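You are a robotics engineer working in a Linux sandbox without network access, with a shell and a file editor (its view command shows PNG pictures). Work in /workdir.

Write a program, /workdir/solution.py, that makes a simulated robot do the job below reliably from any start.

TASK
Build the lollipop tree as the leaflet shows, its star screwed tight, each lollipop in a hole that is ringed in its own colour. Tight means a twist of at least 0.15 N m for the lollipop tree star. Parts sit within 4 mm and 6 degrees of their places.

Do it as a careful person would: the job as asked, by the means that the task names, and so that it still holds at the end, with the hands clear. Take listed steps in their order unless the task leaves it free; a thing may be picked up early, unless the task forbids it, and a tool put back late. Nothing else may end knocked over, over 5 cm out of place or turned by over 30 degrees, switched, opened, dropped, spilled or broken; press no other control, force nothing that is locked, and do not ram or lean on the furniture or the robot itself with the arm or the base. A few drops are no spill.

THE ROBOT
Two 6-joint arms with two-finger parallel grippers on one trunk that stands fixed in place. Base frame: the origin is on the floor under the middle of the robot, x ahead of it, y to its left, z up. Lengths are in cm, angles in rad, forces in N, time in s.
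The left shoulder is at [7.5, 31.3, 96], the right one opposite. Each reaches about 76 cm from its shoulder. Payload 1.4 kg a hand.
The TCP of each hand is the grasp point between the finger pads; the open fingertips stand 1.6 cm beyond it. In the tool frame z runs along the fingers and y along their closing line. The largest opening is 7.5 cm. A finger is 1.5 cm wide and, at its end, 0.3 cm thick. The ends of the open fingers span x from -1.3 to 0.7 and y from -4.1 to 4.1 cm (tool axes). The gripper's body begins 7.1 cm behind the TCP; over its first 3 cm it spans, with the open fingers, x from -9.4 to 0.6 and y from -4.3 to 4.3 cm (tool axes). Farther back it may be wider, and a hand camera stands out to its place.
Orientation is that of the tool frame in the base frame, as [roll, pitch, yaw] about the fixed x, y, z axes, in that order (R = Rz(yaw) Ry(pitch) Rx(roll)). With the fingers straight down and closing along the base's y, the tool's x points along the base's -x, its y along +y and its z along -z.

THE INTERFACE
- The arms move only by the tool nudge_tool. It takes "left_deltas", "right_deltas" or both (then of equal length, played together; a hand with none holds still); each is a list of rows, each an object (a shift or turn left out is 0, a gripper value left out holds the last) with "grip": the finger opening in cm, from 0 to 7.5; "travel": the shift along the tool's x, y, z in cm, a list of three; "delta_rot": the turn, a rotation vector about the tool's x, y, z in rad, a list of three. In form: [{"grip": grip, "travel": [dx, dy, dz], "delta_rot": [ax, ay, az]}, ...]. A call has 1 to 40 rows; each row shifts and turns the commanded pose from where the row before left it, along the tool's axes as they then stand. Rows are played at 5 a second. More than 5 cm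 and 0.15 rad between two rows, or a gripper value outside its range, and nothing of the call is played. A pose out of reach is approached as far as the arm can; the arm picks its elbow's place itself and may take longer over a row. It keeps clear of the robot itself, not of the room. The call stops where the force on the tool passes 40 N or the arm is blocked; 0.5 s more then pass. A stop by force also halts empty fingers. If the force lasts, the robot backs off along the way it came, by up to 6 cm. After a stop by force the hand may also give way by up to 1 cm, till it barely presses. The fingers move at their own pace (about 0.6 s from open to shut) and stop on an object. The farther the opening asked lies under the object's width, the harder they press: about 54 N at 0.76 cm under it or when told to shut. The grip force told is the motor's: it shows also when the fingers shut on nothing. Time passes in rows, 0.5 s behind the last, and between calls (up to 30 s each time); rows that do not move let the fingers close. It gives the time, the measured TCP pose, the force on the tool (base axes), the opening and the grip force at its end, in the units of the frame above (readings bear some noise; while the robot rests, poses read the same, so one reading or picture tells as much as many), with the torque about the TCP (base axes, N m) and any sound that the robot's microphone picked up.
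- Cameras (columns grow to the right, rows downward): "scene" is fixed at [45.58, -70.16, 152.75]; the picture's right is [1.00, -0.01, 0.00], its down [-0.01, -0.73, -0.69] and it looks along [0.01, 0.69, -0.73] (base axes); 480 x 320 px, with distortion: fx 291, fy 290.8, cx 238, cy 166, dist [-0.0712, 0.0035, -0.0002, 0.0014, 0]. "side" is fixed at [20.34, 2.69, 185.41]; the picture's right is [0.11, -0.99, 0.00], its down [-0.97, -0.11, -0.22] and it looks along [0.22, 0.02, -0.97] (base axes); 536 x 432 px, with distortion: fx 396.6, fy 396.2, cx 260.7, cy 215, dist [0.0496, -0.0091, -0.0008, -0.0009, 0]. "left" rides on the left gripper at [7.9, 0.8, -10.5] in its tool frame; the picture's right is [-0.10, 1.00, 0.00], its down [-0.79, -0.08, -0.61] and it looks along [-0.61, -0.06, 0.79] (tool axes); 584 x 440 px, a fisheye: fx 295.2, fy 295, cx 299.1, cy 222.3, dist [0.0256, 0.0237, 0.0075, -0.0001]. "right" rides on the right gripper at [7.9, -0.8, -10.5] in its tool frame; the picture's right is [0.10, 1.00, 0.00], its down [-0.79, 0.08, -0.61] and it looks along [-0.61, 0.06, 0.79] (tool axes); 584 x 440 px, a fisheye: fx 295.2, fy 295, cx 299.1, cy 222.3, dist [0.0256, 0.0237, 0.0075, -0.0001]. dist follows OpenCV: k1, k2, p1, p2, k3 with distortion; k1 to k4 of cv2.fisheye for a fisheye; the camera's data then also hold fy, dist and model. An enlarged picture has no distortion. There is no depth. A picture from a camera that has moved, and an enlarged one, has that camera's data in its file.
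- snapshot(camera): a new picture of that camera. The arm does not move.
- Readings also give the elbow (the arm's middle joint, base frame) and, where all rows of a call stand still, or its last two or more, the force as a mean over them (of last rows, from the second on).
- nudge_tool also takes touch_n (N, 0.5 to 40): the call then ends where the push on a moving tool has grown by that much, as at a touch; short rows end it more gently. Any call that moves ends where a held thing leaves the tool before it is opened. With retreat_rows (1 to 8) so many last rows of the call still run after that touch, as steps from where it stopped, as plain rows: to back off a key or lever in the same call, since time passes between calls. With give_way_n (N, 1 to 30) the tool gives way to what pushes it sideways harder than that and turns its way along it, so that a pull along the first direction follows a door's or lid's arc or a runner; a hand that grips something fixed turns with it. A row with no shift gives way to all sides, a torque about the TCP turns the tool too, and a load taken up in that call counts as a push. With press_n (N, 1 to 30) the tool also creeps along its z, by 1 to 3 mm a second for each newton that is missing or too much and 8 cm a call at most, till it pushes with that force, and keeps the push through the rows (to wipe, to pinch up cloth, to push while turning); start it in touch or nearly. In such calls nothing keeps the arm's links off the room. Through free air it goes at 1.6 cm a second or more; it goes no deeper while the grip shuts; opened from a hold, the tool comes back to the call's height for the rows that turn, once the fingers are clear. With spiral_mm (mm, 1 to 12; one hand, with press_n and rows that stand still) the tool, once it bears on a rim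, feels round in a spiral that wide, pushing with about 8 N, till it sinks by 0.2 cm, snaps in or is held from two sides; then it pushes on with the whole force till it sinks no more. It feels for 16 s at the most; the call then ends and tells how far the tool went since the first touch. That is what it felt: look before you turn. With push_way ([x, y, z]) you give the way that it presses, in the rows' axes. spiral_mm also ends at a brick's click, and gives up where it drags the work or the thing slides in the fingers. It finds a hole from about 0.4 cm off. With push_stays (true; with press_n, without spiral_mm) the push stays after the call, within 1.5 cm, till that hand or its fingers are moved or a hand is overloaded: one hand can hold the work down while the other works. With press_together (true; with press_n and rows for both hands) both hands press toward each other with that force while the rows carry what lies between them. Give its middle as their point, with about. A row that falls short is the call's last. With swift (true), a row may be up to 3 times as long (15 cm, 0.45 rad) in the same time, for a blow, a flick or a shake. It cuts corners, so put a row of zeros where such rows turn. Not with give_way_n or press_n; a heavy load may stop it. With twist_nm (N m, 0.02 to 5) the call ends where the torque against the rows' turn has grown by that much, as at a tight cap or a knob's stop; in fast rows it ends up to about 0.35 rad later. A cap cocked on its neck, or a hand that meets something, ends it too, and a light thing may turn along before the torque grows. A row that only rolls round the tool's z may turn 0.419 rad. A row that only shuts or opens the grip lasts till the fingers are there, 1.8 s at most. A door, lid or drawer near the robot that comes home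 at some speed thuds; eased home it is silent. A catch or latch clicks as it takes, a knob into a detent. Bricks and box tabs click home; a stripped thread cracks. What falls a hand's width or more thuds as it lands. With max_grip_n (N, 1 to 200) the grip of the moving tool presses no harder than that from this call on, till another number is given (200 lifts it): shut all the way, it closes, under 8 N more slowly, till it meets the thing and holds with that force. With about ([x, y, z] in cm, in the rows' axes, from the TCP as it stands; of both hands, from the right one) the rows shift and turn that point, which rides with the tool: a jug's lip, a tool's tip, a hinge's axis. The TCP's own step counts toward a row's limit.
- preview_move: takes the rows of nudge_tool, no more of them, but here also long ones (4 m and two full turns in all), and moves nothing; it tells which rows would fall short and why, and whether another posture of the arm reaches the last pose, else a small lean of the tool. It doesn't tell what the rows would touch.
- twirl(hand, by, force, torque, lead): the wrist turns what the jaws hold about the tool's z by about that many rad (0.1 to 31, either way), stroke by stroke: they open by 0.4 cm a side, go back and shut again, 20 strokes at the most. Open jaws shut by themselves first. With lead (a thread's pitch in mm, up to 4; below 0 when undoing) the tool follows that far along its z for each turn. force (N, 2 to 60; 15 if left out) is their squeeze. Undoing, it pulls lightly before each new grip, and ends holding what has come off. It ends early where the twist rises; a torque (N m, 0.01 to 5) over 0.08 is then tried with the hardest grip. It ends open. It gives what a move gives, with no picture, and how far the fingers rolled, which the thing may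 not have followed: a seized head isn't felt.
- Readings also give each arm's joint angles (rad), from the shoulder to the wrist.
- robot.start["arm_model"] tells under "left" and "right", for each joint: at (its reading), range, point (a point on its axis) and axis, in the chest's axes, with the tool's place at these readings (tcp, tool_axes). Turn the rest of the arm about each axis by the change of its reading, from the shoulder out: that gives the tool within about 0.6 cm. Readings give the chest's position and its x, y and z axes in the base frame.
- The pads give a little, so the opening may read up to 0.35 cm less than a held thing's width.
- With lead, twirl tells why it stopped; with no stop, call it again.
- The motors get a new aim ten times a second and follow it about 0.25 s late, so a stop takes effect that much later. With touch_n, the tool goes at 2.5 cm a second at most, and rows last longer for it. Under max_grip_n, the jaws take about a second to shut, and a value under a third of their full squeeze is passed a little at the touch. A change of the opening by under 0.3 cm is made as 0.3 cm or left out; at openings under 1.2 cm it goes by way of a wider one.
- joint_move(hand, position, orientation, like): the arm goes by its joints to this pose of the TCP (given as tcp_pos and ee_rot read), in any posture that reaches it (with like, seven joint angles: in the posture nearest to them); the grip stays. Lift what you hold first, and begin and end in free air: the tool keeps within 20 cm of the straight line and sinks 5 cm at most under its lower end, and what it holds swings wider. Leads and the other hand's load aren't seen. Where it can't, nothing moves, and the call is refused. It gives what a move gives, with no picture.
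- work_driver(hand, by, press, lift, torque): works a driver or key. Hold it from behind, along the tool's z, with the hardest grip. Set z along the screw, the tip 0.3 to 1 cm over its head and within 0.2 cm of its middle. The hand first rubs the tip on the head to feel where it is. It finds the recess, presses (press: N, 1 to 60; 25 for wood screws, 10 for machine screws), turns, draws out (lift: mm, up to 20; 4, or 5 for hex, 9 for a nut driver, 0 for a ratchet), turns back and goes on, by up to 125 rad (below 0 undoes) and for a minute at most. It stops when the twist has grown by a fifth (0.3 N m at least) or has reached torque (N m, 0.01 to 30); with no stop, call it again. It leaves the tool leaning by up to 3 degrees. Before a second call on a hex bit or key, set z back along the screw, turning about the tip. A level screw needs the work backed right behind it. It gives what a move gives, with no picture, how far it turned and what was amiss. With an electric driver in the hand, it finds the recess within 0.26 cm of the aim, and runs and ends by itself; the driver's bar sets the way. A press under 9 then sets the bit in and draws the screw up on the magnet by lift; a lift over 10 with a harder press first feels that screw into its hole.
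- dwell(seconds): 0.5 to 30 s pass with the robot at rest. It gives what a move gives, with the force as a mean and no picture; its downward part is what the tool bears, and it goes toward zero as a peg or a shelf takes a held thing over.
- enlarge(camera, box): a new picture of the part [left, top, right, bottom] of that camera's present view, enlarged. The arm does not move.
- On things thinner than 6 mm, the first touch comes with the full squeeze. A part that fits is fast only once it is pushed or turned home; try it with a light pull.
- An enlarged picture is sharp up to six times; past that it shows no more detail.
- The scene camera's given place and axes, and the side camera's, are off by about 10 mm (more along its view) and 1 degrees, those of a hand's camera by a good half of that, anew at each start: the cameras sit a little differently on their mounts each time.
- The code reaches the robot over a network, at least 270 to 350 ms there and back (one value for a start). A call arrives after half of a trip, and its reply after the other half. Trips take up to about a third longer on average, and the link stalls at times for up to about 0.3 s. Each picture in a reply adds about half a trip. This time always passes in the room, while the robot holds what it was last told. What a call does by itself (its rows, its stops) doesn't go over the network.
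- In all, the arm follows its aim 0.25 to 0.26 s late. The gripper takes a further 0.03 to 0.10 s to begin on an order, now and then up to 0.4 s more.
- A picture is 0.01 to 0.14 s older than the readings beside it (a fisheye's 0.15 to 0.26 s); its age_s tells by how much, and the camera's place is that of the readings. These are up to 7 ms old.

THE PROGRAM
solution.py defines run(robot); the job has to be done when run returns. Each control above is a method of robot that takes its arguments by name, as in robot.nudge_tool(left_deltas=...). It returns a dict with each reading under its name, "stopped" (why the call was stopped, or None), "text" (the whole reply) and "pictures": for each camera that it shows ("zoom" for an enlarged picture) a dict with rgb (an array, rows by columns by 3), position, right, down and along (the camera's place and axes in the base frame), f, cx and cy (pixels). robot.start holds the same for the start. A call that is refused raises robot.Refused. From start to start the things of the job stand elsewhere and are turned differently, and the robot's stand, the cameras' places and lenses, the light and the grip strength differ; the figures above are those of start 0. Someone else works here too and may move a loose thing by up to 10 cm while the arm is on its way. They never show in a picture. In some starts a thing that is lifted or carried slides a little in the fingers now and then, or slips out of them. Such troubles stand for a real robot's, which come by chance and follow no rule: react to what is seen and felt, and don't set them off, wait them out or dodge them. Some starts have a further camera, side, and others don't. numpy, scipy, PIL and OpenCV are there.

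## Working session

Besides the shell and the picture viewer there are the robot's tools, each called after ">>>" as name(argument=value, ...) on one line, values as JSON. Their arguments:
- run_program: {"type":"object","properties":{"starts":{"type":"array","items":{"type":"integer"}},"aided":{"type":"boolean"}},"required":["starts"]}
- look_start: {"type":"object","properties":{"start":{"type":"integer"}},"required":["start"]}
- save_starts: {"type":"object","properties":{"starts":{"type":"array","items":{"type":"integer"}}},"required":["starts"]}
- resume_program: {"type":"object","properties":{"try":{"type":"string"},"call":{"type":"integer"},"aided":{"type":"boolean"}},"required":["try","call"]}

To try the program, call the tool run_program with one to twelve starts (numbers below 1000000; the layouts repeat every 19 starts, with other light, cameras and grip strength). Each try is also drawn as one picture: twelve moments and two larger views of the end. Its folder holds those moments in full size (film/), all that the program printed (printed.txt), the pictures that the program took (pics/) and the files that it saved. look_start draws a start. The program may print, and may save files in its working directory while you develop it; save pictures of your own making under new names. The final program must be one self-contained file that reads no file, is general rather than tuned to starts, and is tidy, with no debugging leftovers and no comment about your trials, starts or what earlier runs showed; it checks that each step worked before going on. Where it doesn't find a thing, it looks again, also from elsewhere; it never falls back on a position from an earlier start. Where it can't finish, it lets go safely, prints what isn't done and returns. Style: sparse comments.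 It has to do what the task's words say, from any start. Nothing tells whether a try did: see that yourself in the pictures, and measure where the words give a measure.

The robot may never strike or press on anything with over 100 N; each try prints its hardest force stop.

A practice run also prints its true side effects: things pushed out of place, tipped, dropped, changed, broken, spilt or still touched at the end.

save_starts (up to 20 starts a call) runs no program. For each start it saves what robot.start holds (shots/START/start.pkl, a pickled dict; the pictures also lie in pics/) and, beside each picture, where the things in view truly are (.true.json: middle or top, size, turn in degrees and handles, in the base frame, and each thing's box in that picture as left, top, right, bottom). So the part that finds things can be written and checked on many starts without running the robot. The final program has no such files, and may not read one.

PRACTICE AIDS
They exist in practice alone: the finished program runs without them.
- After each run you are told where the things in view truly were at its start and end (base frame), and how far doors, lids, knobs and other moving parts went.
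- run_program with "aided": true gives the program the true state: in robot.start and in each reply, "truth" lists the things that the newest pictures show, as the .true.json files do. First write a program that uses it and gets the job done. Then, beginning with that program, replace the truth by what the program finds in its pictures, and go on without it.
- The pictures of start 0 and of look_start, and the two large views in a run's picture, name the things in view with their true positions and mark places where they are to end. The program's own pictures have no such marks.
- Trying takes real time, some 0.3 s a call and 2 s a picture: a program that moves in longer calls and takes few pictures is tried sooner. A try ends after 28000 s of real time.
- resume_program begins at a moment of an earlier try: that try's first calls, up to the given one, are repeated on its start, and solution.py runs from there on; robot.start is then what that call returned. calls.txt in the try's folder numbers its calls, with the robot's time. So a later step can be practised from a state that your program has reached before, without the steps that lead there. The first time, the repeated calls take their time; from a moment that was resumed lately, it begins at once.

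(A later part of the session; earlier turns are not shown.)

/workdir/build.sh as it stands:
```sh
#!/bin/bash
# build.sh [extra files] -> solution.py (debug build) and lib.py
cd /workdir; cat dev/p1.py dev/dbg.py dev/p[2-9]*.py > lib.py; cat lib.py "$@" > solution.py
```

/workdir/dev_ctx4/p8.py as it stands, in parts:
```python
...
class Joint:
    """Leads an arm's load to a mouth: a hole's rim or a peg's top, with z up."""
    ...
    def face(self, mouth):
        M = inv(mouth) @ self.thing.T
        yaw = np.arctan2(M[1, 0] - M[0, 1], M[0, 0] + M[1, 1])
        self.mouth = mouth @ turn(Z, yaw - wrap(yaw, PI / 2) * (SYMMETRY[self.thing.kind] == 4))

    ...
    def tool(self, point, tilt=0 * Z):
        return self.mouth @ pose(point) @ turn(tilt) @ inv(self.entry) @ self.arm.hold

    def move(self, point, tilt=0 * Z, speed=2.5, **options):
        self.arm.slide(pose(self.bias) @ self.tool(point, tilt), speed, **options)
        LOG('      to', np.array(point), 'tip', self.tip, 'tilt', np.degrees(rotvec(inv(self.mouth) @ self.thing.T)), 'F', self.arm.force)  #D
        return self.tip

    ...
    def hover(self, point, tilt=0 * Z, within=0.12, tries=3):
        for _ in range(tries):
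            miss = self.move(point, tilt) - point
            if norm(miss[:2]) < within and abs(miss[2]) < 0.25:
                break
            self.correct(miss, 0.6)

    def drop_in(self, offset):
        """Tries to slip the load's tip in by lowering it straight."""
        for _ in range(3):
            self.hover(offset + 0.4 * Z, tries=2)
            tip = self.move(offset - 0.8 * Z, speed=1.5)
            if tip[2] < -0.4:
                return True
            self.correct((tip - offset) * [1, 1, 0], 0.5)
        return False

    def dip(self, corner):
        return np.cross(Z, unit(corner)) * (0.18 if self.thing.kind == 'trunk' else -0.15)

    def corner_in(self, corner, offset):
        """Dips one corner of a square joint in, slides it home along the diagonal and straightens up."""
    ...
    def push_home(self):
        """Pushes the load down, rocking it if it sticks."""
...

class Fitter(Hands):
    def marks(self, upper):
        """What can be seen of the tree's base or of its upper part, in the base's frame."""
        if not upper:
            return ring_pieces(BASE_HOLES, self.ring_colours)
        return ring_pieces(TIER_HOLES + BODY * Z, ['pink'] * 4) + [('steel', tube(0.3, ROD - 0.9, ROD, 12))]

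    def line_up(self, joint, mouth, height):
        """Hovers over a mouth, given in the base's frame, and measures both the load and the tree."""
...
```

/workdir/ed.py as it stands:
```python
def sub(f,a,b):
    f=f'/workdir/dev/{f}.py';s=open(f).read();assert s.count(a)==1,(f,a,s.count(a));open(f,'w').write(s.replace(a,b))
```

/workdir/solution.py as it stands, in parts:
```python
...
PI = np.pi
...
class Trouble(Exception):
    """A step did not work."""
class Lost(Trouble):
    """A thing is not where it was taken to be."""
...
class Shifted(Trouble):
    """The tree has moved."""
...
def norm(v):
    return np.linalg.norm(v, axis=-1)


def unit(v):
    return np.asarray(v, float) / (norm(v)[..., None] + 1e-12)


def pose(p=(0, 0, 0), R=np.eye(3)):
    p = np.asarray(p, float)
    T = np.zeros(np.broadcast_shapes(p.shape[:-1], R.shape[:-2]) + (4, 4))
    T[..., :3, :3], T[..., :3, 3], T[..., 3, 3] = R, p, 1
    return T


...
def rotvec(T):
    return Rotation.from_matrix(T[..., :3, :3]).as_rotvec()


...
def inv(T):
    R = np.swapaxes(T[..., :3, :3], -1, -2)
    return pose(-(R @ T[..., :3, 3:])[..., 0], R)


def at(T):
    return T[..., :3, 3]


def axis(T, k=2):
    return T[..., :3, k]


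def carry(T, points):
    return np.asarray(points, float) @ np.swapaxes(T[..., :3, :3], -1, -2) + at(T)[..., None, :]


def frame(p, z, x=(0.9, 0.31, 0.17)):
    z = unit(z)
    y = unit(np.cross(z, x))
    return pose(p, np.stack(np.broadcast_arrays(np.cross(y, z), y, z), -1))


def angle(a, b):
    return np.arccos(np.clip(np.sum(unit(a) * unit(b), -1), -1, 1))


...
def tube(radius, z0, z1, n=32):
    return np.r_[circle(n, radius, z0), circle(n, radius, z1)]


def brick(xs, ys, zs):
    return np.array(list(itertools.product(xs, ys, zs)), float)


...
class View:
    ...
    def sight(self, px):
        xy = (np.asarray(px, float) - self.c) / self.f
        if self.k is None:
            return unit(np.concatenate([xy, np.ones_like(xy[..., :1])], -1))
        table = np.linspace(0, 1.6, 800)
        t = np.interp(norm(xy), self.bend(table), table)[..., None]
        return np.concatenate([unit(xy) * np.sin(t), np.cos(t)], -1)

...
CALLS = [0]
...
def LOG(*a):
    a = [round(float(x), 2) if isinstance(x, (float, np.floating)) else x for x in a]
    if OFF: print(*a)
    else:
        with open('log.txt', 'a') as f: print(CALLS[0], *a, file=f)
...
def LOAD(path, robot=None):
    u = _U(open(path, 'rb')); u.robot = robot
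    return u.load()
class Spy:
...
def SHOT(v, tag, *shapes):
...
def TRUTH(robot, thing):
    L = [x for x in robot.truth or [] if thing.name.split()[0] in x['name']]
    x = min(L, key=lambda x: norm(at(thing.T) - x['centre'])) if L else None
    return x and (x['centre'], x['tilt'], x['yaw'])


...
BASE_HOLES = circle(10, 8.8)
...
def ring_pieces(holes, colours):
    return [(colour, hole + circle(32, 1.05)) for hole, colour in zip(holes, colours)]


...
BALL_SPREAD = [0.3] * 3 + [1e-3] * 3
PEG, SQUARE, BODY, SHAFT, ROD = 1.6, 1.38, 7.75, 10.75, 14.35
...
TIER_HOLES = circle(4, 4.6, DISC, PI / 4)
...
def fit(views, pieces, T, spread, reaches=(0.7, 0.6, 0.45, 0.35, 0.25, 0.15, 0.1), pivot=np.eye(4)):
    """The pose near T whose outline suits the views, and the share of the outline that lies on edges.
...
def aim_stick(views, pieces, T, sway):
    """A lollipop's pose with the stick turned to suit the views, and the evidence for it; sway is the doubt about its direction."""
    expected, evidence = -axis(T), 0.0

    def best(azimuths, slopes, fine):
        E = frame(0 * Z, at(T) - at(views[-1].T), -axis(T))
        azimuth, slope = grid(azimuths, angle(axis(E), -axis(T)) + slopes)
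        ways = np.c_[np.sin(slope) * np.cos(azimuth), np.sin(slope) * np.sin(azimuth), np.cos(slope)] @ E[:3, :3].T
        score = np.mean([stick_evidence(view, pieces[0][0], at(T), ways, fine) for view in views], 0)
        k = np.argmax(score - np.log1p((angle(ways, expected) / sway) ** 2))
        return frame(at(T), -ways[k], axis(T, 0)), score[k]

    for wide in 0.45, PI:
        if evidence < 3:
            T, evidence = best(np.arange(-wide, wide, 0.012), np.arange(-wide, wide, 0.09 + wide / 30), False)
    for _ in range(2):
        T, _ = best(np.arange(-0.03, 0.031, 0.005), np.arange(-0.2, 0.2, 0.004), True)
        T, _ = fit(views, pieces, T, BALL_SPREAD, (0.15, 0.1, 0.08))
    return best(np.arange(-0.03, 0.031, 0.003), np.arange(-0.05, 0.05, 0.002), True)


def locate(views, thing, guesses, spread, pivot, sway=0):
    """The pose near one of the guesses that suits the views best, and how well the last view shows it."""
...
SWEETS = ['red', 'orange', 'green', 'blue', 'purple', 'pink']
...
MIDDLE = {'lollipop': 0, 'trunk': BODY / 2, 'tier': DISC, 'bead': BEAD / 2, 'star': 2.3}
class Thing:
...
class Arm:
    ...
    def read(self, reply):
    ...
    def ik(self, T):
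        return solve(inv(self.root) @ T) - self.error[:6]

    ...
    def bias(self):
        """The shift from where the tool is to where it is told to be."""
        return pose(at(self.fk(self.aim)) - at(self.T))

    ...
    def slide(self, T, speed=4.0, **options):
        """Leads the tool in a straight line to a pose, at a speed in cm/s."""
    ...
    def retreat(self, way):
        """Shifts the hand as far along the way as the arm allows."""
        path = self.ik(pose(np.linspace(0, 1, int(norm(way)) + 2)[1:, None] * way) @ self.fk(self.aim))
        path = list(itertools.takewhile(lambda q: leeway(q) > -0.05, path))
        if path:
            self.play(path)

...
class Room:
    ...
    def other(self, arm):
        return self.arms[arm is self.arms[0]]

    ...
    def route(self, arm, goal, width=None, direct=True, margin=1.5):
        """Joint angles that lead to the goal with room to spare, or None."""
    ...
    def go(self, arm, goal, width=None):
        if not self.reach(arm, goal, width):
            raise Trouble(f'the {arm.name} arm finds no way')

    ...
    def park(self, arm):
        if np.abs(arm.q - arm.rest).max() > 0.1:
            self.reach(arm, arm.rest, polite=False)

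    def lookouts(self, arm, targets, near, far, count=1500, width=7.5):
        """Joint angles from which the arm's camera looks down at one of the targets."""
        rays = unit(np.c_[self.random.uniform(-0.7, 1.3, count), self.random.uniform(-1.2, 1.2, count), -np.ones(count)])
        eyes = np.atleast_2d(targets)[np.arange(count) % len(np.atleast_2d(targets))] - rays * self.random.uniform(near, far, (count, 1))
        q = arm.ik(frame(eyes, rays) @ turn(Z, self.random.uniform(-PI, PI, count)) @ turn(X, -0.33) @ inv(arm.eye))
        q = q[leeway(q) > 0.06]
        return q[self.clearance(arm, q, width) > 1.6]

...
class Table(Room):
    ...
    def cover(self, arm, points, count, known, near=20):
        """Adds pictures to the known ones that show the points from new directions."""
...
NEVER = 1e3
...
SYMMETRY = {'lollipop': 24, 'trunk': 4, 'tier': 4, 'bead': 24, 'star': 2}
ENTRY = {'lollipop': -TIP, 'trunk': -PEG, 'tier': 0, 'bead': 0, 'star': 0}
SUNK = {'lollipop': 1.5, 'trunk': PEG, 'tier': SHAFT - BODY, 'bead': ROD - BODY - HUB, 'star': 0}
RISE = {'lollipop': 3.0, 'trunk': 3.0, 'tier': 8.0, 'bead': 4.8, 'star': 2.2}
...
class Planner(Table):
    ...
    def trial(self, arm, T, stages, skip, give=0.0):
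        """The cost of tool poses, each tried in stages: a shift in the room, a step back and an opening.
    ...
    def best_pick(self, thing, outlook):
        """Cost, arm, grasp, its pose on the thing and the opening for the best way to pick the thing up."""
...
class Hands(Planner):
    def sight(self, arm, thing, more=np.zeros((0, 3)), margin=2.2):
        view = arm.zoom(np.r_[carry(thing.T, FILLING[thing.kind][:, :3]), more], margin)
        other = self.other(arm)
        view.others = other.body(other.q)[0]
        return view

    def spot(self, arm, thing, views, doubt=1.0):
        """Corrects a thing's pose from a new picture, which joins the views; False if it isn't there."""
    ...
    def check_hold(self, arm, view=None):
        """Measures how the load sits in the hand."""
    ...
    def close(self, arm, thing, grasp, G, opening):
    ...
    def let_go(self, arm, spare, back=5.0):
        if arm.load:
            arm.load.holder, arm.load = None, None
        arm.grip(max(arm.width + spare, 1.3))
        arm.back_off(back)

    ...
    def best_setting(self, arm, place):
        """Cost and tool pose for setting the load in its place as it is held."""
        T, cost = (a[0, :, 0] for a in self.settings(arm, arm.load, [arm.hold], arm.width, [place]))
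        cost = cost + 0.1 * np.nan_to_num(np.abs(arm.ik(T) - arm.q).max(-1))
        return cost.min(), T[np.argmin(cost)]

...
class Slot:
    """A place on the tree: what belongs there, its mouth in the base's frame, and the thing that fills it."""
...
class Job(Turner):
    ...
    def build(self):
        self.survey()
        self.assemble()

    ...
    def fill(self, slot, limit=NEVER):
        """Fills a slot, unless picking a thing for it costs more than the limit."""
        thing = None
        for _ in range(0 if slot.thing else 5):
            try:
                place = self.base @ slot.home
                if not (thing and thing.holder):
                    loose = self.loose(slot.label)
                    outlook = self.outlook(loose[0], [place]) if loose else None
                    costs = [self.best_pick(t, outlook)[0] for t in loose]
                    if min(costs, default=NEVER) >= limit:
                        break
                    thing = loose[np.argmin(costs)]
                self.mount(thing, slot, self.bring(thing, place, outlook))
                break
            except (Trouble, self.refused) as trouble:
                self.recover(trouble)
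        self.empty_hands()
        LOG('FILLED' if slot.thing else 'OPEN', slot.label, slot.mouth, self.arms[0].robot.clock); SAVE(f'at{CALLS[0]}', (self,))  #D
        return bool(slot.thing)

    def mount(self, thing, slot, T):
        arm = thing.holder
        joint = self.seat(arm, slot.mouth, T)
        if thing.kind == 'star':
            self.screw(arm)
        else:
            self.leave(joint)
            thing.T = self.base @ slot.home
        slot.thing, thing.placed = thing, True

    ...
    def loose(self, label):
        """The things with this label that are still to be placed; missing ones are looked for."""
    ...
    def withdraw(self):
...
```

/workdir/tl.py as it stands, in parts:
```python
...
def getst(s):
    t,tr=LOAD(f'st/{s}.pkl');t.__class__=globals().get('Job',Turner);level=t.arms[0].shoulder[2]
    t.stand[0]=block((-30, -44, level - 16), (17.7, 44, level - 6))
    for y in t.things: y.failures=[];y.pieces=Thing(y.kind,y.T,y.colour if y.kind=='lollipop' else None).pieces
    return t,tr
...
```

```bash
cd /workdir && python - <<'E'
from ed import sub
s=open('dev/p8.py').read()
a=s.index("    def drop_in(");b=s.index("    def dip(")
s=s[:a]+'''    def drop_in(self, offset):
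        """Tries to slip the load's tip in by lowering it straight."""
        for _ in range(2):
            self.hover(offset + 0.35 * Z)
            if self.move(offset - 0.75 * Z, speed=1.5)[2] < -0.38:
                return True
        return False

'''+s[b:]
a=s.index("class Fitter(")
s=s[:a].rstrip()+'''

    def sink(self):
        """Lowers a stick to its hole's bottom in stages, as a hard push on the rim would swing it round in the fingers."""
        return all(self.move(-aim * Z)[2] < -least for aim, least in ((1.3, 0.8), (2.1, 1.15)))

    def centre_tip(self):
        """Rocks a stick in its hole till its tip stands in the middle, from where it leans least."""
        about = unit(np.cross(Z, axis(inv(self.mouth) @ self.arm.T, 1)))
        level = self.tip[2]
        for lean in -0.1, 0.045:
            tip = self.move((level - 0.6) * Z, lean * about)
        self.move([*tip[:2], level - 0.15], lean * about)


class Fitter(Hands):
    def marks(self, upper):
        """What can be seen of the tree's base or of its upper part, in the base's frame."""
        if not upper:
            return ring_pieces(BASE_HOLES, self.ring_colours)
        return ring_pieces(TIER_HOLES + BODY * Z, ['pink'] * 4) + [('steel', tube(0.3, ROD - 0.9, ROD, 12))]

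    def line_up(self, joint, mouth, height):
        """Hovers over a mouth, given in the base's frame, and measures both the load and the tree; gives the change at the tip."""
        arm, upper = joint.arm, mouth[2] > 0 and joint.thing.kind != 'tier'
        point = height * Z
        if joint.thing.kind == 'lollipop':
            # The white tip shows best against the far side of the coloured ring.
            eye = at(inv(joint.mouth) @ joint.tool(point) @ arm.eye)
            behind = -0.85 * unit(eye * [1, 1, 0])
            point = behind + (eye - behind) * height / eye[2]
        joint.move(point, speed=4)
        marks = self.marks(upper)
        near = np.array([points.mean(0) for _, points in marks])
        view = self.sight(arm, joint.thing, carry(self.base, near[norm((near - mouth)[:, :2]) < 9.5]), 1.5)
        before, tip = arm.hold, joint.tip
        self.check_hold(arm, view)
        if norm(rotvec(inv(before) @ arm.hold)) > 0.2:
            raise Trouble(f'the {joint.thing.name} has turned in the hand')
        spread = [0.25, 0.25, 0.12, 0.025, 0.025, 0.05] if upper else [0.25, 0.25, 0.12, 0.008, 0.008, 0.015]
        tree, quality = fit([view], marks, self.base, spread, pivot=pose(mouth * [1, 1, 0]))
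        LOG('   tree', carry(tree, [mouth])[0] - carry(self.base, [mouth])[0], np.degrees(rotvec(tree @ inv(self.base))), 'q', quality); SHOT(view, 'tree', (marks, tree), (arm.load.pieces, arm.load.T))  #D
        if quality < 0.2:
            raise Shifted('the tree is not where it was')
        joint.face(tree @ pose(mouth))
        return norm(joint.tip - tip)

    def enter(self, joint, mouth, offset):
        """Tries once to push the load home."""
        arm, kind = joint.arm, joint.thing.kind
        lead = (ROD - SHAFT) * (kind == 'tier')
        if self.line_up(joint, mouth, lead + 0.9) > 0.35:
            self.line_up(joint, mouth, lead + 0.9)
        if SYMMETRY[kind] == 4:
            if lead:
                joint.hover((lead + 0.5) * Z)
            corners = brick([-1, 1], [-1, 1], [0])
            tools = np.array([joint.tool(0 * Z, joint.dip(corner)) for corner in corners])
            cost = self.trial(arm, tools, [(0 * Z, 0, arm.width), (Z, 0, arm.width)], [joint.thing])
            entered = joint.corner_in(corners[np.argmin(cost + self.random.uniform(0, 0.5, 4))], offset)
        else:
            entered = joint.drop_in(offset)
        return entered and (kind == 'star' or (joint.sink() if kind == 'lollipop' else joint.push_home()))

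    def seat(self, arm, mouth, T):
        """Joins the load, still held, to the tree; T is the tool's pose when it is home."""
        thing = arm.load
        self.park(self.other(arm))
        self.go(arm, arm.ik(pose(RISE[thing.kind] * Z) @ T))
        joint = Joint(arm, self.base @ pose(mouth))
        ahead = unit(at(inv(self.base @ pose(mouth)) @ T @ arm.eye) * [1, 1, 0])
        try:
            for offset in [0 * Z, 0 * Z, *0.2 * self.random.permutation([ahead, -ahead]), *0.2 * self.random.permutation(np.cross([Z, -Z], ahead))]:
                if self.enter(joint, mouth, offset):
                    return joint
            raise Trouble(f'the {thing.name} does not go in')
        except Trouble:
            arm.retreat(max(RISE[thing.kind] - SUNK[thing.kind] - joint.tip[2], 0.5) * Z)
            raise

    def leave(self, joint):
        """Lets go of a part that is home and sees that it stays there; gives how far its middle is off."""
        arm, thing = joint.arm, joint.thing
        self.let_go(arm, 0.8)
        thing.T = home = joint.mouth @ pose(-(SUNK[thing.kind] + ENTRY[thing.kind]) * Z)
        seen = self.spot(arm, thing, [], 2)
        off = thing.middle - carry(home, [MIDDLE[thing.kind] * Z])[0]
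        LOG('   left', off, axis(thing.T), TRUTH(arm.robot, thing), arm.robot.clock)  #D
        if not seen or norm(off) > 1.3:
            raise Lost(thing)
        return off
'''
open('dev/p8.py','w').write(s)
sub('p9','''            self.leave(joint)
            thing.T''','''            if thing.kind == 'lollipop':
                joint.centre_tip()
            self.leave(joint)
            thing.T''')
sub('p9','''        for _ in range(2):
            for group in lower, upper:
                for limit in 18, NEVER, NEVER:
                    for slot in group:
                        self.fill(slot, limit)
''','''        for _ in range(3):
            for group in lower, upper:
                for limit in 18, NEVER:
                    for k, slot in enumerate(group):
                        # A hole at the back is hard to get at between filled ones.
                        hinders = any(not s.thing and s.mouth[0] > 4 and norm(s.mouth - slot.mouth) < 6 for s in group[:k])
                        if not slot.thing and (limit == NEVER or not hinders):
                            self.fill(slot, limit)
''')
sub('p9','''        """Fills a slot, unless picking a thing for it costs more than the limit."""
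        thing = None
        for _ in range(0 if slot.thing else 5):''','''        """Fills a slot, unless picking a thing for it costs more than the limit."""
        thing = None
        for _ in range(6):''')
sub('p9','''                    loose = self.loose(slot.label)
                    outlook = self.outlook(loose[0], [place]) if loose else None
                    costs = [self.best_pick(t, outlook)[0] for t in loose]
                    if min(costs, default=NEVER) >= limit:
                        break
''','''                    loose = self.loose(slot.label)
                    if not loose:
                        break
                    outlook = self.outlook(loose[0], [place])
                    costs = [self.best_pick(t, outlook)[0] for t in loose]
                    if min(costs) >= min(limit + min(cost.min() for cost in outlook.values()), NEVER):
                        break
''')
E
cat > dev/e1.py <<'E'
class Lab(Job):
    n=0
    def assemble(self):
        self.slots=[Slot('trunk',0*Z),Slot('tier',SHAFT*Z)]+sorted(map(Slot,self.ring_colours,BASE_HOLES),key=lambda slot:-slot.mouth[0])[:5]
        for slot in self.slots: self.fill(slot)
        arm=self.arms[0];self.park(self.arms[1]);self.cover(arm,carry(self.base,BASE_HOLES),2,[],32)
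        LOG('END',[(x['name'][:4],x['centre'],x['tilt']) for x in arm.robot.truth if 'loll' in x['name'] and x['tilt']<20])
    def mount(self,thing,slot,T):
        if thing.kind!='lollipop': return super().mount(thing,slot,T)
        arm=thing.holder
        for k in range(4):
            c0=CALLS[0];joint=self.seat(arm,slot.mouth,T);c1=CALLS[0]
            v='ABCD'[(self.n+self.n//4)%4];self.n+=1
            y=axis(inv(joint.mouth)@arm.T,1);about=unit(np.cross(Z,y));level=joint.tip[2]
            if v=='A': joint.move([*joint.tip[:2],level-.15])
            if v=='B': joint.centre_tip()
            if v=='C':
                about=np.cross(Z,about)
                for lean in -.1,.045: tip=joint.move((level-.6)*Z,lean*about)
                joint.move([*tip[:2],level-.15],lean*about)
            if v=='D':
                for a,r in zip(np.arange(7)*PI/3,[.08,.08,.06,.05,.045,.045,.045]):
                    lean=r*(np.cos(a)*about+np.sin(a)*np.cross(Z,about));tip=joint.move((level-.6)*Z,lean)
                joint.move([*tip[:2],level-.15],lean)
            held=at(inv(joint.mouth)@thing.T);grasp=arm.grasp;tool=arm.T
            off=self.leave(joint);t1=TRUTH(arm.robot,thing)
            arm.robot.dwell(seconds=5);self.spot(arm,thing,[])
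            LOG('RESULT',v,'calls',c1-c0,'held',held,'off',off,'y',y,t1,TRUTH(arm.robot,thing))
            if k==3: break
            ball=at(thing.T);tool=pose(ball-at(joint.mouth@pose(held)))@tool
            thing.T=frame(ball,ball-at(joint.mouth)+1.0*Z,axis(thing.T,0));G=inv(thing.T)@tool
            arm.slide(arm.bias@tool,3)
            if not self.close(arm,thing,grasp,G,3.4): raise Lost(thing)
            arm.retreat(3*Z);self.check_hold(arm)
            cost,T=self.best_setting(arm,self.base@slot.home)
            if cost>20: raise Trouble('lab hold')
        thing.T=self.base@slot.home;slot.thing,thing.placed=thing,True
def run(robot):
    robot=Spy(robot);job=Lab(robot)
    try: job.build()
    except (Trouble, robot.Refused) as trouble: print('Stopped:', trouble)
    job.withdraw()
E
./build.sh dev/e1.py; OFF=1 python -c "exec(open('solution.py').read())"; cat > t4.py <<'E'
from tl import *
fs=sorted(glob.glob('runs/028_start4/dbg/*_hold.pkl'))[10:60:8]
for f in fs:
    v,sh=LOAD(f);pieces,T=sh[0]
    if pieces[0][0] not in SWEETS: continue
    th=Thing('lollipop',T,pieces[0][0]);t0=time.time()
    T2,q=locate([v],th,[T],np.array(BALL_SPREAD),np.eye(4),.15);print(f[-14:],q,at(T2)-at(T),np.degrees(angle(axis(T),axis(T2))),time.time()-t0)
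t,tr=getst(5)
for arm in t.arms:
    for k in range(6):
        q=t.lookouts(arm,at(t.base),20,40)
        arm.q=q[0];t0=time.time();p=t.route(arm,q[1],direct=k%2==0);print(p and len(p),round(time.time()-t0,1),end='; ')
    arm.q=arm.rest
E
python t4.py
```

```text
      evidence 1.83
/0421_hold.pkl 0.4 [ 0.47 -0.05 -0.4 ] 0.5396818490808027 0.7140974998474121
/0484_hold.pkl 0.6 [ 0.02 -0.01 -0.15] 0.307169657753319 0.2070908546447754
/0569_hold.pkl 0.6888888888888889 [ 0.01 -0.04 -0.11] 0.1930553770485016 0.16849422454833984
/0661_hold.pkl 0.7254901960784313 [-0.07  0.04 -0.02] 7.621888346118869 0.1634385585784912
      evidence 0.19
/0738_hold.pkl 0.4 [-0.03 -0.09 -0.17] 1.4895365455777154 0.4842493534088135
/0829_hold.pkl 0.8372093023255814 [ 0.23 -0.27 -0.03] 25.515657810898944 0.40840888023376465
      evidence 1.65
/0921_hold.pkl 0.4 [-0.02 -0.04  0.14] 11.808777920775931 0.5176742076873779
1 0.0; 2 0.0; 1 0.0; 2 0.1; 1 0.0; 2 0.1; 1 0.0; 2 0.1; 2 0.1; 2 0.0; 1 0.0; 2 0.1; 
```

>>> run_program(starts=[0,15,2,5], aided=true)

```text
start 0: the program ran to its end; ended at 3287 s after 2171 calls; force stops 0; side effects: none; picture: runs/033_start0/film.png
truly, at the start (base frame, cm): lollipop tree trunk middle [42.8, 32.2, 76.4], turned 150.0 degrees; lollipop tree upper tier middle [34.3, 33.2, 76.4], turned 86.0 degrees; lollipop tree bead middle [38.0, -16.0, 76.2], turned -90.0 degrees; red ball lollipop middle [63.5, 37.2, 74.9], turned -156.0 degrees; orange ball lollipop middle [56.6, -22.4, 79.3], turned -90.0 degrees; green ball lollipop middle [49.4, -28.6, 79.3], turned -90.0 degrees; blue ball lollipop middle [59.6, 40.2, 76.2], turned -177.0 degrees; purple ball lollipop middle [50.2, -39.2, 76.2], turned -132.0 degrees; red ball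 lollipop middle [62.1, 28.8, 75.4], turned -58.0 degrees; orange ball lollipop middle [37.2, 43.0, 76.2], turned 106.0 degrees; green ball lollipop middle [43.1, -38.3, 76.2], turned -127.0 degrees; blue ball lollipop middle [53.5, 26.2, 76.2], turned -160.0 degrees; purple ball lollipop middle [44.5, 45.8, 76.2], turned 45.0 degrees; pink ball lollipop middle [49.6, -16.5, 79.3], turned -90.0 degrees; pink ball lollipop middle [54.8, 44.8, 75.3], turned 132.0 degrees; pink ball lollipop middle [56.4, -16.4, 79.3], turned -90.0 degrees
truly, at the end (base frame, cm): lollipop tree trunk middle [48.7, 2.1, 83.6], turned -91.0 degrees; lollipop tree upper tier middle [48.6, 2.0, 86.5], turned -3.0 degrees; lollipop tree bead middle [38.0, -16.0, 76.2], turned -90.0 degrees; red ball lollipop middle [63.5, 37.2, 74.9], turned -156.0 degrees; orange ball lollipop middle [33.3, -34.5, 75.8], turned -175.0 degrees; green ball lollipop middle [50.8, -6.1, 80.0], turned -96.0 degrees; blue ball lollipop middle [49.0, 4.7, 78.1], turned -97.0 degrees; purple ball lollipop middle [55.8, 6.6, 80.0], turned -168.0 degrees; red ball lollipop middle [57.1, 1.6, 80.0], turned 122.0 degrees; orange ball lollipop middle [37.2, 43.0, 76.2], turned 106.0 degrees; green ball lollipop middle [43.1, -38.3, 76.2], turned -127.0 degrees; blue ball lollipop middle [53.5, 26.2, 76.2], turned -160.0 degrees; purple ball lollipop middle [39.1, 32.3, 75.8], turned 17.0 degrees; pink ball lollipop middle [49.5, -16.5, 79.3], turned -90.0 degrees; pink ball lollipop middle [54.8, 44.8, 75.3], turned 132.0 degrees; pink ball lollipop middle [56.3, -16.3, 79.3], turned -90.0 degrees
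Not done: red, purple, orange, blue, green

start 15: the program ran to its end; ended at 2579 s after 1749 calls; force stops 0; side effects: none; picture: runs/033_start15/film.png
truly, at the start (base frame, cm): lollipop tree trunk middle [46.5, 29.1, 76.3], turned -179.0 degrees; lollipop tree upper tier middle [37.5, 33.0, 76.4], turned -90.0 degrees; lollipop tree bead middle [38.0, -16.0, 76.2], turned -90.0 degrees; red ball lollipop middle [50.9, 41.6, 76.2], turned 3.0 degrees; orange ball lollipop middle [56.6, -22.4, 79.3], turned -90.0 degrees; green ball lollipop middle [46.4, -39.9, 76.2], turned -163.0 degrees; blue ball lollipop middle [69.1, 21.2, 75.3], turned 0.0 degrees; purple ball lollipop middle [56.6, -28.4, 79.3], turned -90.0 degrees; red ball lollipop middle [28.0, 22.4, 76.2], turned 156.0 degrees; orange ball lollipop middle [45.5, 44.1, 75.3], turned 172.0 degrees; green ball lollipop middle [57.7, -40.5, 76.2], turned 141.0 degrees; blue ball lollipop middle [56.6, 26.4, 79.3], turned -90.0 degrees; purple ball lollipop middle [39.1, 43.5, 76.2], turned -104.0 degrees; pink ball lollipop middle [49.6, -16.5, 79.3], turned -90.0 degrees; pink ball lollipop middle [51.9, 31.5, 76.2], turned 15.0 degrees; pink ball lollipop middle [56.4, -16.4, 79.3], turned -90.0 degrees
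truly, at the end (base frame, cm): lollipop tree trunk middle [48.6, 2.0, 83.6], turned 0.0 degrees; lollipop tree upper tier middle [48.6, 2.1, 86.5], turned -178.0 degrees; lollipop tree bead middle [38.0, -16.0, 76.2], turned -90.0 degrees; red ball lollipop middle [51.0, 41.6, 76.2], turned 3.0 degrees; orange ball lollipop middle [38.1, -11.8, 75.8], turned 87.0 degrees; green ball lollipop middle [34.1, 9.1, 75.8], turned -103.0 degrees; blue ball lollipop middle [69.1, 21.2, 75.3], turned 0.0 degrees; purple ball lollipop middle [56.7, -28.3, 79.3], turned -90.0 degrees; red ball lollipop middle [57.1, 1.7, 80.0], turned 43.0 degrees; orange ball lollipop middle [45.5, 44.1, 75.3], turned 172.0 degrees; green ball lollipop middle [57.7, -40.5, 76.2], turned 141.0 degrees; blue ball lollipop middle [44.3, 23.4, 75.8], turned 2.0 degrees; purple ball lollipop middle [40.2, 31.3, 75.8], turned -127.0 degrees; pink ball lollipop middle [49.7, -16.3, 79.3], turned -92.0 degrees; pink ball lollipop middle [52.0, 31.5, 76.2], turned 15.0 degrees; pink ball lollipop middle [56.4, -16.3, 79.3], turned -90.0 degrees
Not done: red, purple, orange, blue, green

start 2: the program ran to its end; ended at 2355 s after 1684 calls; force stops 1, the hardest at 40 N; side effects: none; picture: runs/033_start2/film.png
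truly, at the start (base frame, cm): lollipop tree trunk middle [37.3, 20.5, 82.9], turned -50.0 degrees; lollipop tree upper tier middle [43.3, 33.6, 76.4], turned 44.0 degrees; lollipop tree bead middle [43.0, -21.0, 76.2], turned -90.0 degrees; red ball lollipop middle [55.3, 40.5, 76.2], turned -40.0 degrees; orange ball lollipop middle [57.7, -46.1, 76.2], turned -113.0 degrees; green ball lollipop middle [54.4, -33.6, 79.3], turned -90.0 degrees; blue ball lollipop middle [66.7, 31.9, 76.2], turned -25.0 degrees; purple ball lollipop middle [66.6, -44.4, 76.2], turned -121.0 degrees; red ball lollipop middle [45.6, 19.9, 76.2], turned 46.0 degrees; orange ball lollipop middle [56.7, 19.1, 76.1], turned -172.0 degrees; green ball lollipop middle [61.6, -39.4, 79.3], turned -90.0 degrees; blue ball lollipop middle [61.6, 21.4, 79.3], turned -90.0 degrees; purple ball lollipop middle [54.6, 27.6, 79.3], turned -90.0 degrees; pink ball lollipop middle [54.6, -21.5, 79.3], turned -90.0 degrees; pink ball lollipop middle [60.5, 41.9, 76.2], turned 30.0 degrees; pink ball lollipop middle [61.4, -21.4, 79.3], turned -90.0 degrees
truly, at the end (base frame, cm): lollipop tree trunk middle [53.2, -2.9, 83.6], turned -87.0 degrees; lollipop tree upper tier middle [53.2, -2.9, 86.5], turned 3.0 degrees; lollipop tree bead middle [42.8, -21.0, 76.2], turned -89.0 degrees; red ball lollipop middle [38.6, -11.0, 75.8], turned -174.0 degrees; orange ball lollipop middle [60.5, -7.2, 80.0], turned 170.0 degrees; green ball lollipop middle [41.3, -6.5, 75.8], turned 8.0 degrees; blue ball lollipop middle [65.9, 32.2, 76.2], turned -24.0 degrees; purple ball lollipop middle [66.6, -44.1, 76.2], turned -120.0 degrees; red ball lollipop middle [45.0, 20.0, 76.2], turned 46.0 degrees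; orange ball lollipop middle [56.1, 19.3, 76.2], turned -171.0 degrees; green ball lollipop middle [61.6, -39.1, 79.3], turned -90.0 degrees; blue ball lollipop middle [53.9, 34.4, 75.8], turned -58.0 degrees; purple ball lollipop middle [43.4, 28.3, 76.2], turned -145.0 degrees; pink ball lollipop middle [54.4, -21.2, 79.3], turned -90.0 degrees; pink ball lollipop middle [59.6, 42.1, 76.2], turned 30.0 degrees; pink ball lollipop middle [61.1, -21.1, 79.3], turned -90.0 degrees
Not done: red, purple, orange, blue, green

start 5: the program ran to its end; ended at 2492 s after 1563 calls; force stops 0; side effects: none; picture: runs/033_start5/film.png
truly, at the start (base frame, cm): lollipop tree trunk middle [65.4, 37.8, 75.5], turned -87.0 degrees; lollipop tree upper tier middle [32.7, 43.0, 76.4], turned 37.0 degrees; lollipop tree bead middle [33.0, -11.0, 76.2], turned -90.0 degrees; red ball lollipop middle [51.4, 43.4, 79.3], turned -90.0 degrees; orange ball lollipop middle [47.0, -32.6, 76.2], turned -90.0 degrees; green ball lollipop middle [31.0, -31.3, 76.2], turned -1.0 degrees; blue ball lollipop middle [37.1, 30.9, 76.2], turned 76.0 degrees; purple ball lollipop middle [52.2, -31.6, 76.2], turned 85.0 degrees; red ball lollipop middle [63.8, 26.7, 75.3], turned 144.0 degrees; orange ball lollipop middle [44.4, 31.4, 79.3], turned -90.0 degrees; green ball lollipop middle [39.6, -31.6, 76.2], turned 136.0 degrees; blue ball lollipop middle [45.8, 43.5, 76.2], turned -140.0 degrees; purple ball lollipop middle [57.5, 25.7, 75.3], turned 98.0 degrees; pink ball lollipop middle [44.6, -11.5, 79.3], turned -90.0 degrees; pink ball lollipop middle [47.8, 48.9, 75.3], turned 169.0 degrees; pink ball lollipop middle [51.4, -11.4, 79.3], turned -90.0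 degrees
truly, at the end (base frame, cm): lollipop tree trunk middle [44.3, 7.5, 83.6], turned -91.0 degrees; lollipop tree upper tier middle [44.3, 7.4, 86.5], turned -3.0 degrees; lollipop tree bead middle [33.0, -11.0, 76.2], turned -90.0 degrees; red ball lollipop middle [34.8, 39.3, 75.8], turned -158.0 degrees; orange ball lollipop middle [47.0, -32.6, 76.2], turned -90.0 degrees; green ball lollipop middle [36.4, -28.3, 75.8], turned 174.0 degrees; blue ball lollipop middle [46.6, 15.6, 80.0], turned -7.0 degrees; purple ball lollipop middle [40.8, -5.4, 76.2], turned 96.0 degrees; red ball lollipop middle [63.8, 26.7, 75.3], turned 145.0 degrees; orange ball lollipop middle [30.5, 16.7, 75.8], turned 157.0 degrees; green ball lollipop middle [39.6, -31.6, 76.2], turned 136.0 degrees; blue ball lollipop middle [39.0, 10.6, 78.1], turned 100.0 degrees; purple ball lollipop middle [57.5, 25.7, 75.3], turned 98.0 degrees; pink ball lollipop middle [44.6, -11.5, 79.3], turned -90.0 degrees; pink ball lollipop middle [47.8, 48.9, 75.3], turned 169.0 degrees; pink ball lollipop middle [51.3, -11.3, 79.3], turned -90.0 degrees
Not done: red, purple, orange, blue, green
```

```bash
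cd /workdir; for s in 0 15 2 5; do echo "== $s"; grep -E "TROUBLE|FURTHER" runs/033_start$s/log.txt | cut -d' ' -f2- | sed -E "s/(red|orange|green|blue|purple|pink) //" | sort | uniq -c | sort -rn | cut -c1-120;  grep -cE "preview" runs/033_start$s/log.txt; grep -cE "no route" runs/033_start$s/log.txt; done; grep -h RESULT runs/033_start*/log.txt | sed 's/  */ /g; s/\[ /[/g' | cut -c1-200 | sort -k3,3 | head -60
```

```text
== 0
     16 TROUBLE Lost('the lollipop got lost')
     11 TROUBLE Trouble('the lollipop does not go in')
      3 TROUBLE Trouble('the left arm cannot go straight on')
0
0
== 15
     15 TROUBLE Trouble('the lollipop does not go in')
      9 TROUBLE Lost('the lollipop got lost')
      4 TROUBLE Trouble('the right arm finds no way')
      1 TROUBLE Trouble('the trunk was missed')
      1 TROUBLE Trouble('the lollipop was not passed on')
      1 TROUBLE Trouble('the lollipop has turned in the hand')
      1 TROUBLE Trouble('the left arm cannot go straight on')
0
18
== 2
     13 TROUBLE Trouble('the lollipop does not go in')
      8 TROUBLE Lost('the lollipop got lost')
      2 TROUBLE Trouble('the lollipop was not passed on')
      2 TROUBLE Trouble('the lollipop has turned in the hand')
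      2 TROUBLE Shifted('the tree is not where it was')
      1 TROUBLE Trouble('the right arm finds no way')
      1 TROUBLE Trouble('the right arm cannot go straight on')
      1 TROUBLE Trouble('the left arm finds no way')
      1 TROUBLE Trouble('the left arm cannot go straight on')
4
0
== 5
      9 TROUBLE Lost('the lollipop got lost')
      8 TROUBLE Trouble('the lollipop does not go in')
      5 TROUBLE Shifted('the tree is not where it was')
      3 TROUBLE Trouble('the lollipop was not passed on')
      3 TROUBLE Trouble('the lollipop has turned in the hand')
      2 TROUBLE Trouble('the left arm finds no way')
      1 TROUBLE Trouble('the right arm finds no way')
0
2
1049 RESULT A calls 10 held [-0. 0.14 5.73] off [-0.55 -0.27 -0.33] y [-0.69 0.68 -0.26] ([46.7, 15.6, 80.0], 7, -23.0) ([46.7, 15.6, 80.0], 7, -23.0)
1184 RESULT A calls 20 held [0.05 -0.02 5.68] off [-0.4 -0.37 -0.23] y [-0.78 0.09 -0.62] ([55.2, 5.3, 80.0], 6, -116.0) ([55.2, 5.3, 80.0], 6, -116.0)
1292 RESULT A calls 10 held [0.11 0.04 5.95] off [0.06 -0.11 -0.02] y [-1. -0. -0.01] ([47.0, -1.2, 80.0], 5, 157.0) ([47.0, -1.2, 80.0], 5, 157.0)
1423 RESULT A calls 10 held [0.07 0.06 5.81] off [-0.5 0.13 -0.09] y [0.69 0.64 -0.34] ([50.9, 10.4, 80.0], 5, -117.0) ([50.9, 10.4, 80.0], 5, -117.0)
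1637 RESULT A calls 22 held [-0.07 0.03 5.71] off [-0.14 0.28 -0.26] y [0.88 -0.48 0.06] ([51.5, 10.8, 80.0], 7, 94.0) ([51.5, 10.8, 80.0], 7, 94.0)
1935 RESULT A calls 12 held [0.16 0.04 5.73] off [0.09 0.16 -0.11] y [-0.88 -0.12 -0.46] ([51.4, -6.3, 80.0], 1, -55.0) ([51.4, -6.3, 80.0], 1, -55.0)
237 RESULT A calls 31 held [-0.22 0.01 5.82] off [0.28 0.46 -0.13] y [-0.75 0.17 -0.64] ([52.4, 7.3, 80.0], 5, -176.0) ([52.4, 7.3, 80.0], 5, -176.0)
260 RESULT A calls 9 held [-0.07 0.09 5.71] off [-0.36 0.1 -0.3 ] y [-0.54 -0.54 -0.65] ([57.0, 2.3, 80.0], 7, 39.0) ([57.0, 2.3, 80.0], 7, 39.0)
295 RESULT A calls 8 held [-0.05 -0.02 5.86] off [0.15 0.49 -0.21] y [-0.68 -0.38 -0.63] ([57.3, 2.3, 80.0], 6, 73.0) ([57.3, 2.3, 80.0], 6, 73.0)
532 RESULT A calls 38 held [-0.08 0.11 5.87] off [-0.31 0.06 -0.35] y [-0.65 0.41 -0.64] ([60.2, 2.2, 80.0], 7, -140.0) ([60.2, 2.2, 80.0], 7, -140.0)
739 RESULT A calls 44 held [0.12 0.15 5.96] off [-0.57 -0.02 -0.3 ] y [0.6 0.54 -0.59] ([55.3, 7.3, 80.0], 7, -106.0) ([55.3, 7.3, 80.0], 7, -106.0)
945 RESULT A calls 11 held [0.22 -0.07 5.83] off [0.3 0.08 -0.05] y [0.84 0.48 -0.27] ([55.9, 7.2, 80.0], 1, -175.0) ([55.9, 7.2, 80.0], 1, -175.0)
1155 RESULT B calls 10 held [-0.29 -0.06 5.83] off [-0.42 0.36 -0.17] y [-0.95 -0.02 -0.3 ] ([51.0, 10.5, 80.0], 6, -127.0) ([51.0, 10.5, 80.0], 6, -127.0)
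1314 RESULT B calls 10 held [-0.33 0.14 5.62] off [-0.43 -0.3 -0.27] y [-1. -0. -0.03] ([46.7, -1.1, 80.0], 6, 157.0) ([46.7, -1.1, 80.0], 6, 157.0)
1514 RESULT B calls 10 held [-0.39 0.17 5.81] off [0.13 0.39 -0.21] y [-0.71 0.29 -0.64] ([51.4, 10.8, 80.0], 7, 94.0) ([51.4, 10.8, 80.0], 7, 94.0)
1742 RESULT B calls 12 held [0.39 -0.27 5.79] off [0.38 0.04 -0. ] y [0.74 0.5 -0.46] ([51.7, 10.2, 80.0], 3, 94.0) ([51.7, 10.2, 80.0], 3, 94.0)
1957 RESULT B calls 10 held [0.12 0.24 5.74] off [-0.37 0.23 0.02] y [-0.88 -0.1 -0.47] ([51.2, -6.0, 80.0], 6, -54.0) ([51.2, -6.0, 80.0], 6, -54.0)
304 RESULT B calls 13 held [0.17 0.25 5.92] off [0.41 0.04 0.07] y [0.42 0.69 -0.59] ([52.4, 7.0, 80.0], 2, 151.0) ([52.4, 7.0, 80.0], 2, 151.0)
319 RESULT B calls 12 held [-0.24 -0.1 5.88] off [0.32 0.45 -0.18] y [-0.67 -0.4 -0.62] ([57.4, 2.3, 80.0], 6, 74.0) ([57.4, 2.3, 80.0], 6, 74.0)
371 RESULT B calls 19 held [0.09 0.06 5.73] off [-0.68 0.09 -0.39] y [0.82 0.22 -0.52] ([55.1, 7.3, 80.0], 8, -76.0) ([55.1, 7.3, 80.0], 8, -76.0)
544 RESULT B calls 18 held [-0.41 0.15 5.76] off [0.74 0.11 -0.01] y [-0.97 -0.01 -0.24] ([52.5, 7.4, 80.0], 6, -36.0) ([52.5, 7.4, 80.0], 6, -36.0)
553 RESULT B calls 9 held [-0.18 0.13 5.73] off [-0.03 0.52 -0.18] y [-0.67 0.37 -0.65] ([60.5, 2.5, 80.0], 5, -138.0) ([60.5, 2.5, 80.0], 5, -138.0)
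554 RESULT B calls 31 held [0.3 -0.41 5.84] off [0.54 0.03 -0.04] y [0.85 -0.01 -0.52] ([57.7, 2.1, 80.0], 5, 141.0) ([57.7, 2.1, 80.0], 5, 141.0)
938 RESULT B calls 41 held [-0.15 0.13 5.86] off [-0.19 -0.05 -0.08] y [-0.39 0.57 0.73] ([60.7, -8.1, 80.0], 5, 151.0) ([60.7, -8.1, 80.0], 5, 151.0)
1172 RESULT C calls 10 held [-0.22 -0.46 5.81] off [-0.08 -0.37 -0.06] y [-0.69 0.63 -0.35] ([47.0, 15.6, 80.0], 4, -9.0) ([47.0, 15.6, 80.0], 4, -9.0)
1201 RESULT C calls 34 held [0.08 -0.23 5.79] off [-0.45 -0.34 -0.3 ] y [-0.95 -0.03 -0.32] ([50.9, 10.2, 80.0], 7, -120.0) ([50.9, 10.2, 80.0], 7, -120.0)
1886 RESULT C calls 9 held [-0.14 0.34 5.76] off [-0.7 0.33 -0.21] y [0.95 0.24 0.21] ([50.9, -6.1, 80.0], 8, -53.0) ([50.9, -6.1, 80.0], 8, -53.0)
2039 RESULT C calls 36 held [-0.32 -0.23 5.64] off [-0.07 -0.2 -0.25] y [-0.24 0.78 0.58] ([51.2, -6.8, 80.0], 7, -36.0) ([51.2, -6.8, 80.0], 7, -36.0)
386 RESULT C calls 14 held [-0.34 0.05 5.84] off [-0.23 0.08 -0.5 ] y [0.4 0.68 -0.62] ([51.9, 7.3, 80.0], 8, 155.0) ([51.9, 7.3, 80.0], 8, 155.0)
549 RESULT C calls 59 held [-0.11 0.45 5.92] off [-0.71 0.07 -0.29] y [0.71 0.33 -0.63] ([55.2, 7.2, 80.0], 8, -73.0) ([55.2, 7.2, 80.0], 8, -73.0)
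615 RESULT C calls 49 held [-0.08 0.21 5.83] off [-0.12 0.3 -0.19] y [0.81 -0.09 -0.57] ([57.3, 2.4, 80.0], 5, 133.0) ([57.3, 2.4, 80.0], 5, 133.0)
876 RESULT C calls 10 held [0.03 -0.27 5.81] off [-0.34 0.09 -0.15] y [-0.97 -0.26 0.01] ([46.8, 16.3, 80.0], 9, 4.0) ([46.8, 16.3, 80.0], 9, 4.0)
962 RESULT C calls 12 held [-0.17 0.01 5.79] off [-0.06 -0.09 -0.06] y [-0.4 0.57 0.72] ([60.8, -8.2, 80.0], 5, 155.0) ([60.8, -8.2, 80.0], 5, 155.0)
1133 RESULT D calls 8 held [-0.21 -0.24 5.83] off [-0.45 0.15 -0.27] y [-0.95 -0.01 -0.31] ([50.9, 10.4, 80.0], 6, -126.0) ([50.9, 10.4, 80.0], 6, -126.0)
1154 RESULT D calls 43 held [0. 0.24 5.51] off [-0.38 0.16 -0.22] y [-0.76 0.12 -0.64] ([55.2, 5.6, 80.0], 5, -116.0) ([55.2, 5.6, 80.0], 5, -116.0)
1247 RESULT D calls 28 held [0.05 -0.41 5.72] off [-0.63 0.21 -0.16] y [0.94 -0.24 0.26] ([46.6, -0.9, 80.0], 6, 156.0) ([46.6, -0.9, 80.0], 6, 156.0)
1341 RESULT D calls 41 held [0.21 0.11 5.7 ] off [-0.42 0.3 -0.17] y [0.69 0.66 -0.32] ([51.0, 10.6, 80.0], 5, -70.0) ([51.0, 10.6, 80.0], 5, -70.0)
1496 RESULT D calls 10 held [0.32 0.07 5.81] off [-0.09 0.57 -0.13] y [0.76 0.21 0.61] ([56.2, -10.8, 80.0], 6, -52.0) ([56.2, -10.8, 80.0], 6, -52.0)
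1605 RESULT D calls 47 held [0.1 -0.23 5.78] off [0.4 0.07 -0.29] y [0.87 -0.49 0.01] ([51.8, 10.7, 80.0], 6, 95.0) ([51.8, 10.7, 80.0], 6, 95.0)
2110 RESULT D calls 54 held [-0.01 0.17 5.58] off [-0.36 -0.04 -0.23] y [-0.24 0.75 0.62] ([51.1, -6.6, 80.0], 6, -43.0) ([51.1, -6.6, 80.0], 6, -43.0)
444 RESULT D calls 41 held [0.36 0.3 5.59] off [0.13 0.41 -0.36] y [0.38 0.65 -0.66] ([52.3, 7.4, 80.0], 6, 161.0) ([52.3, 7.4, 80.0], 6, 161.0)
685 RESULT D calls 20 held [0.26 -0.02 5.94] off [0.16 0.21 0.01] y [0.61 0.59 -0.53] ([55.8, 7.4, 80.0], 2, -107.0) ([55.8, 7.4, 80.0], 2, -107.0)
779 RESULT D calls 36 held [-0.17 0.19 5.94] off [0.19 0.45 0.15] y [-0.39 0.66 0.64] ([60.8, -7.9, 80.0], 5, 151.0) ([60.8, -7.9, 80.0], 5, 151.0)
864 RESULT D calls 10 held [0.14 0.47 5.69] off [0.6 0.23 -0.17] y [-0.42 0.84 -0.36] ([56.0, 7.4, 80.0], 5, 166.0) ([56.0, 7.4, 80.0], 5, 166.0)
913 RESULT D calls 20 held [-0.38 0.07 5.83] off [0.28 0.14 -0.14] y [-0.96 -0.27 0. ] ([47.2, 16.1, 80.0], 6, 4.0) ([47.2, 16.1, 80.0], 6, 4.0)
```

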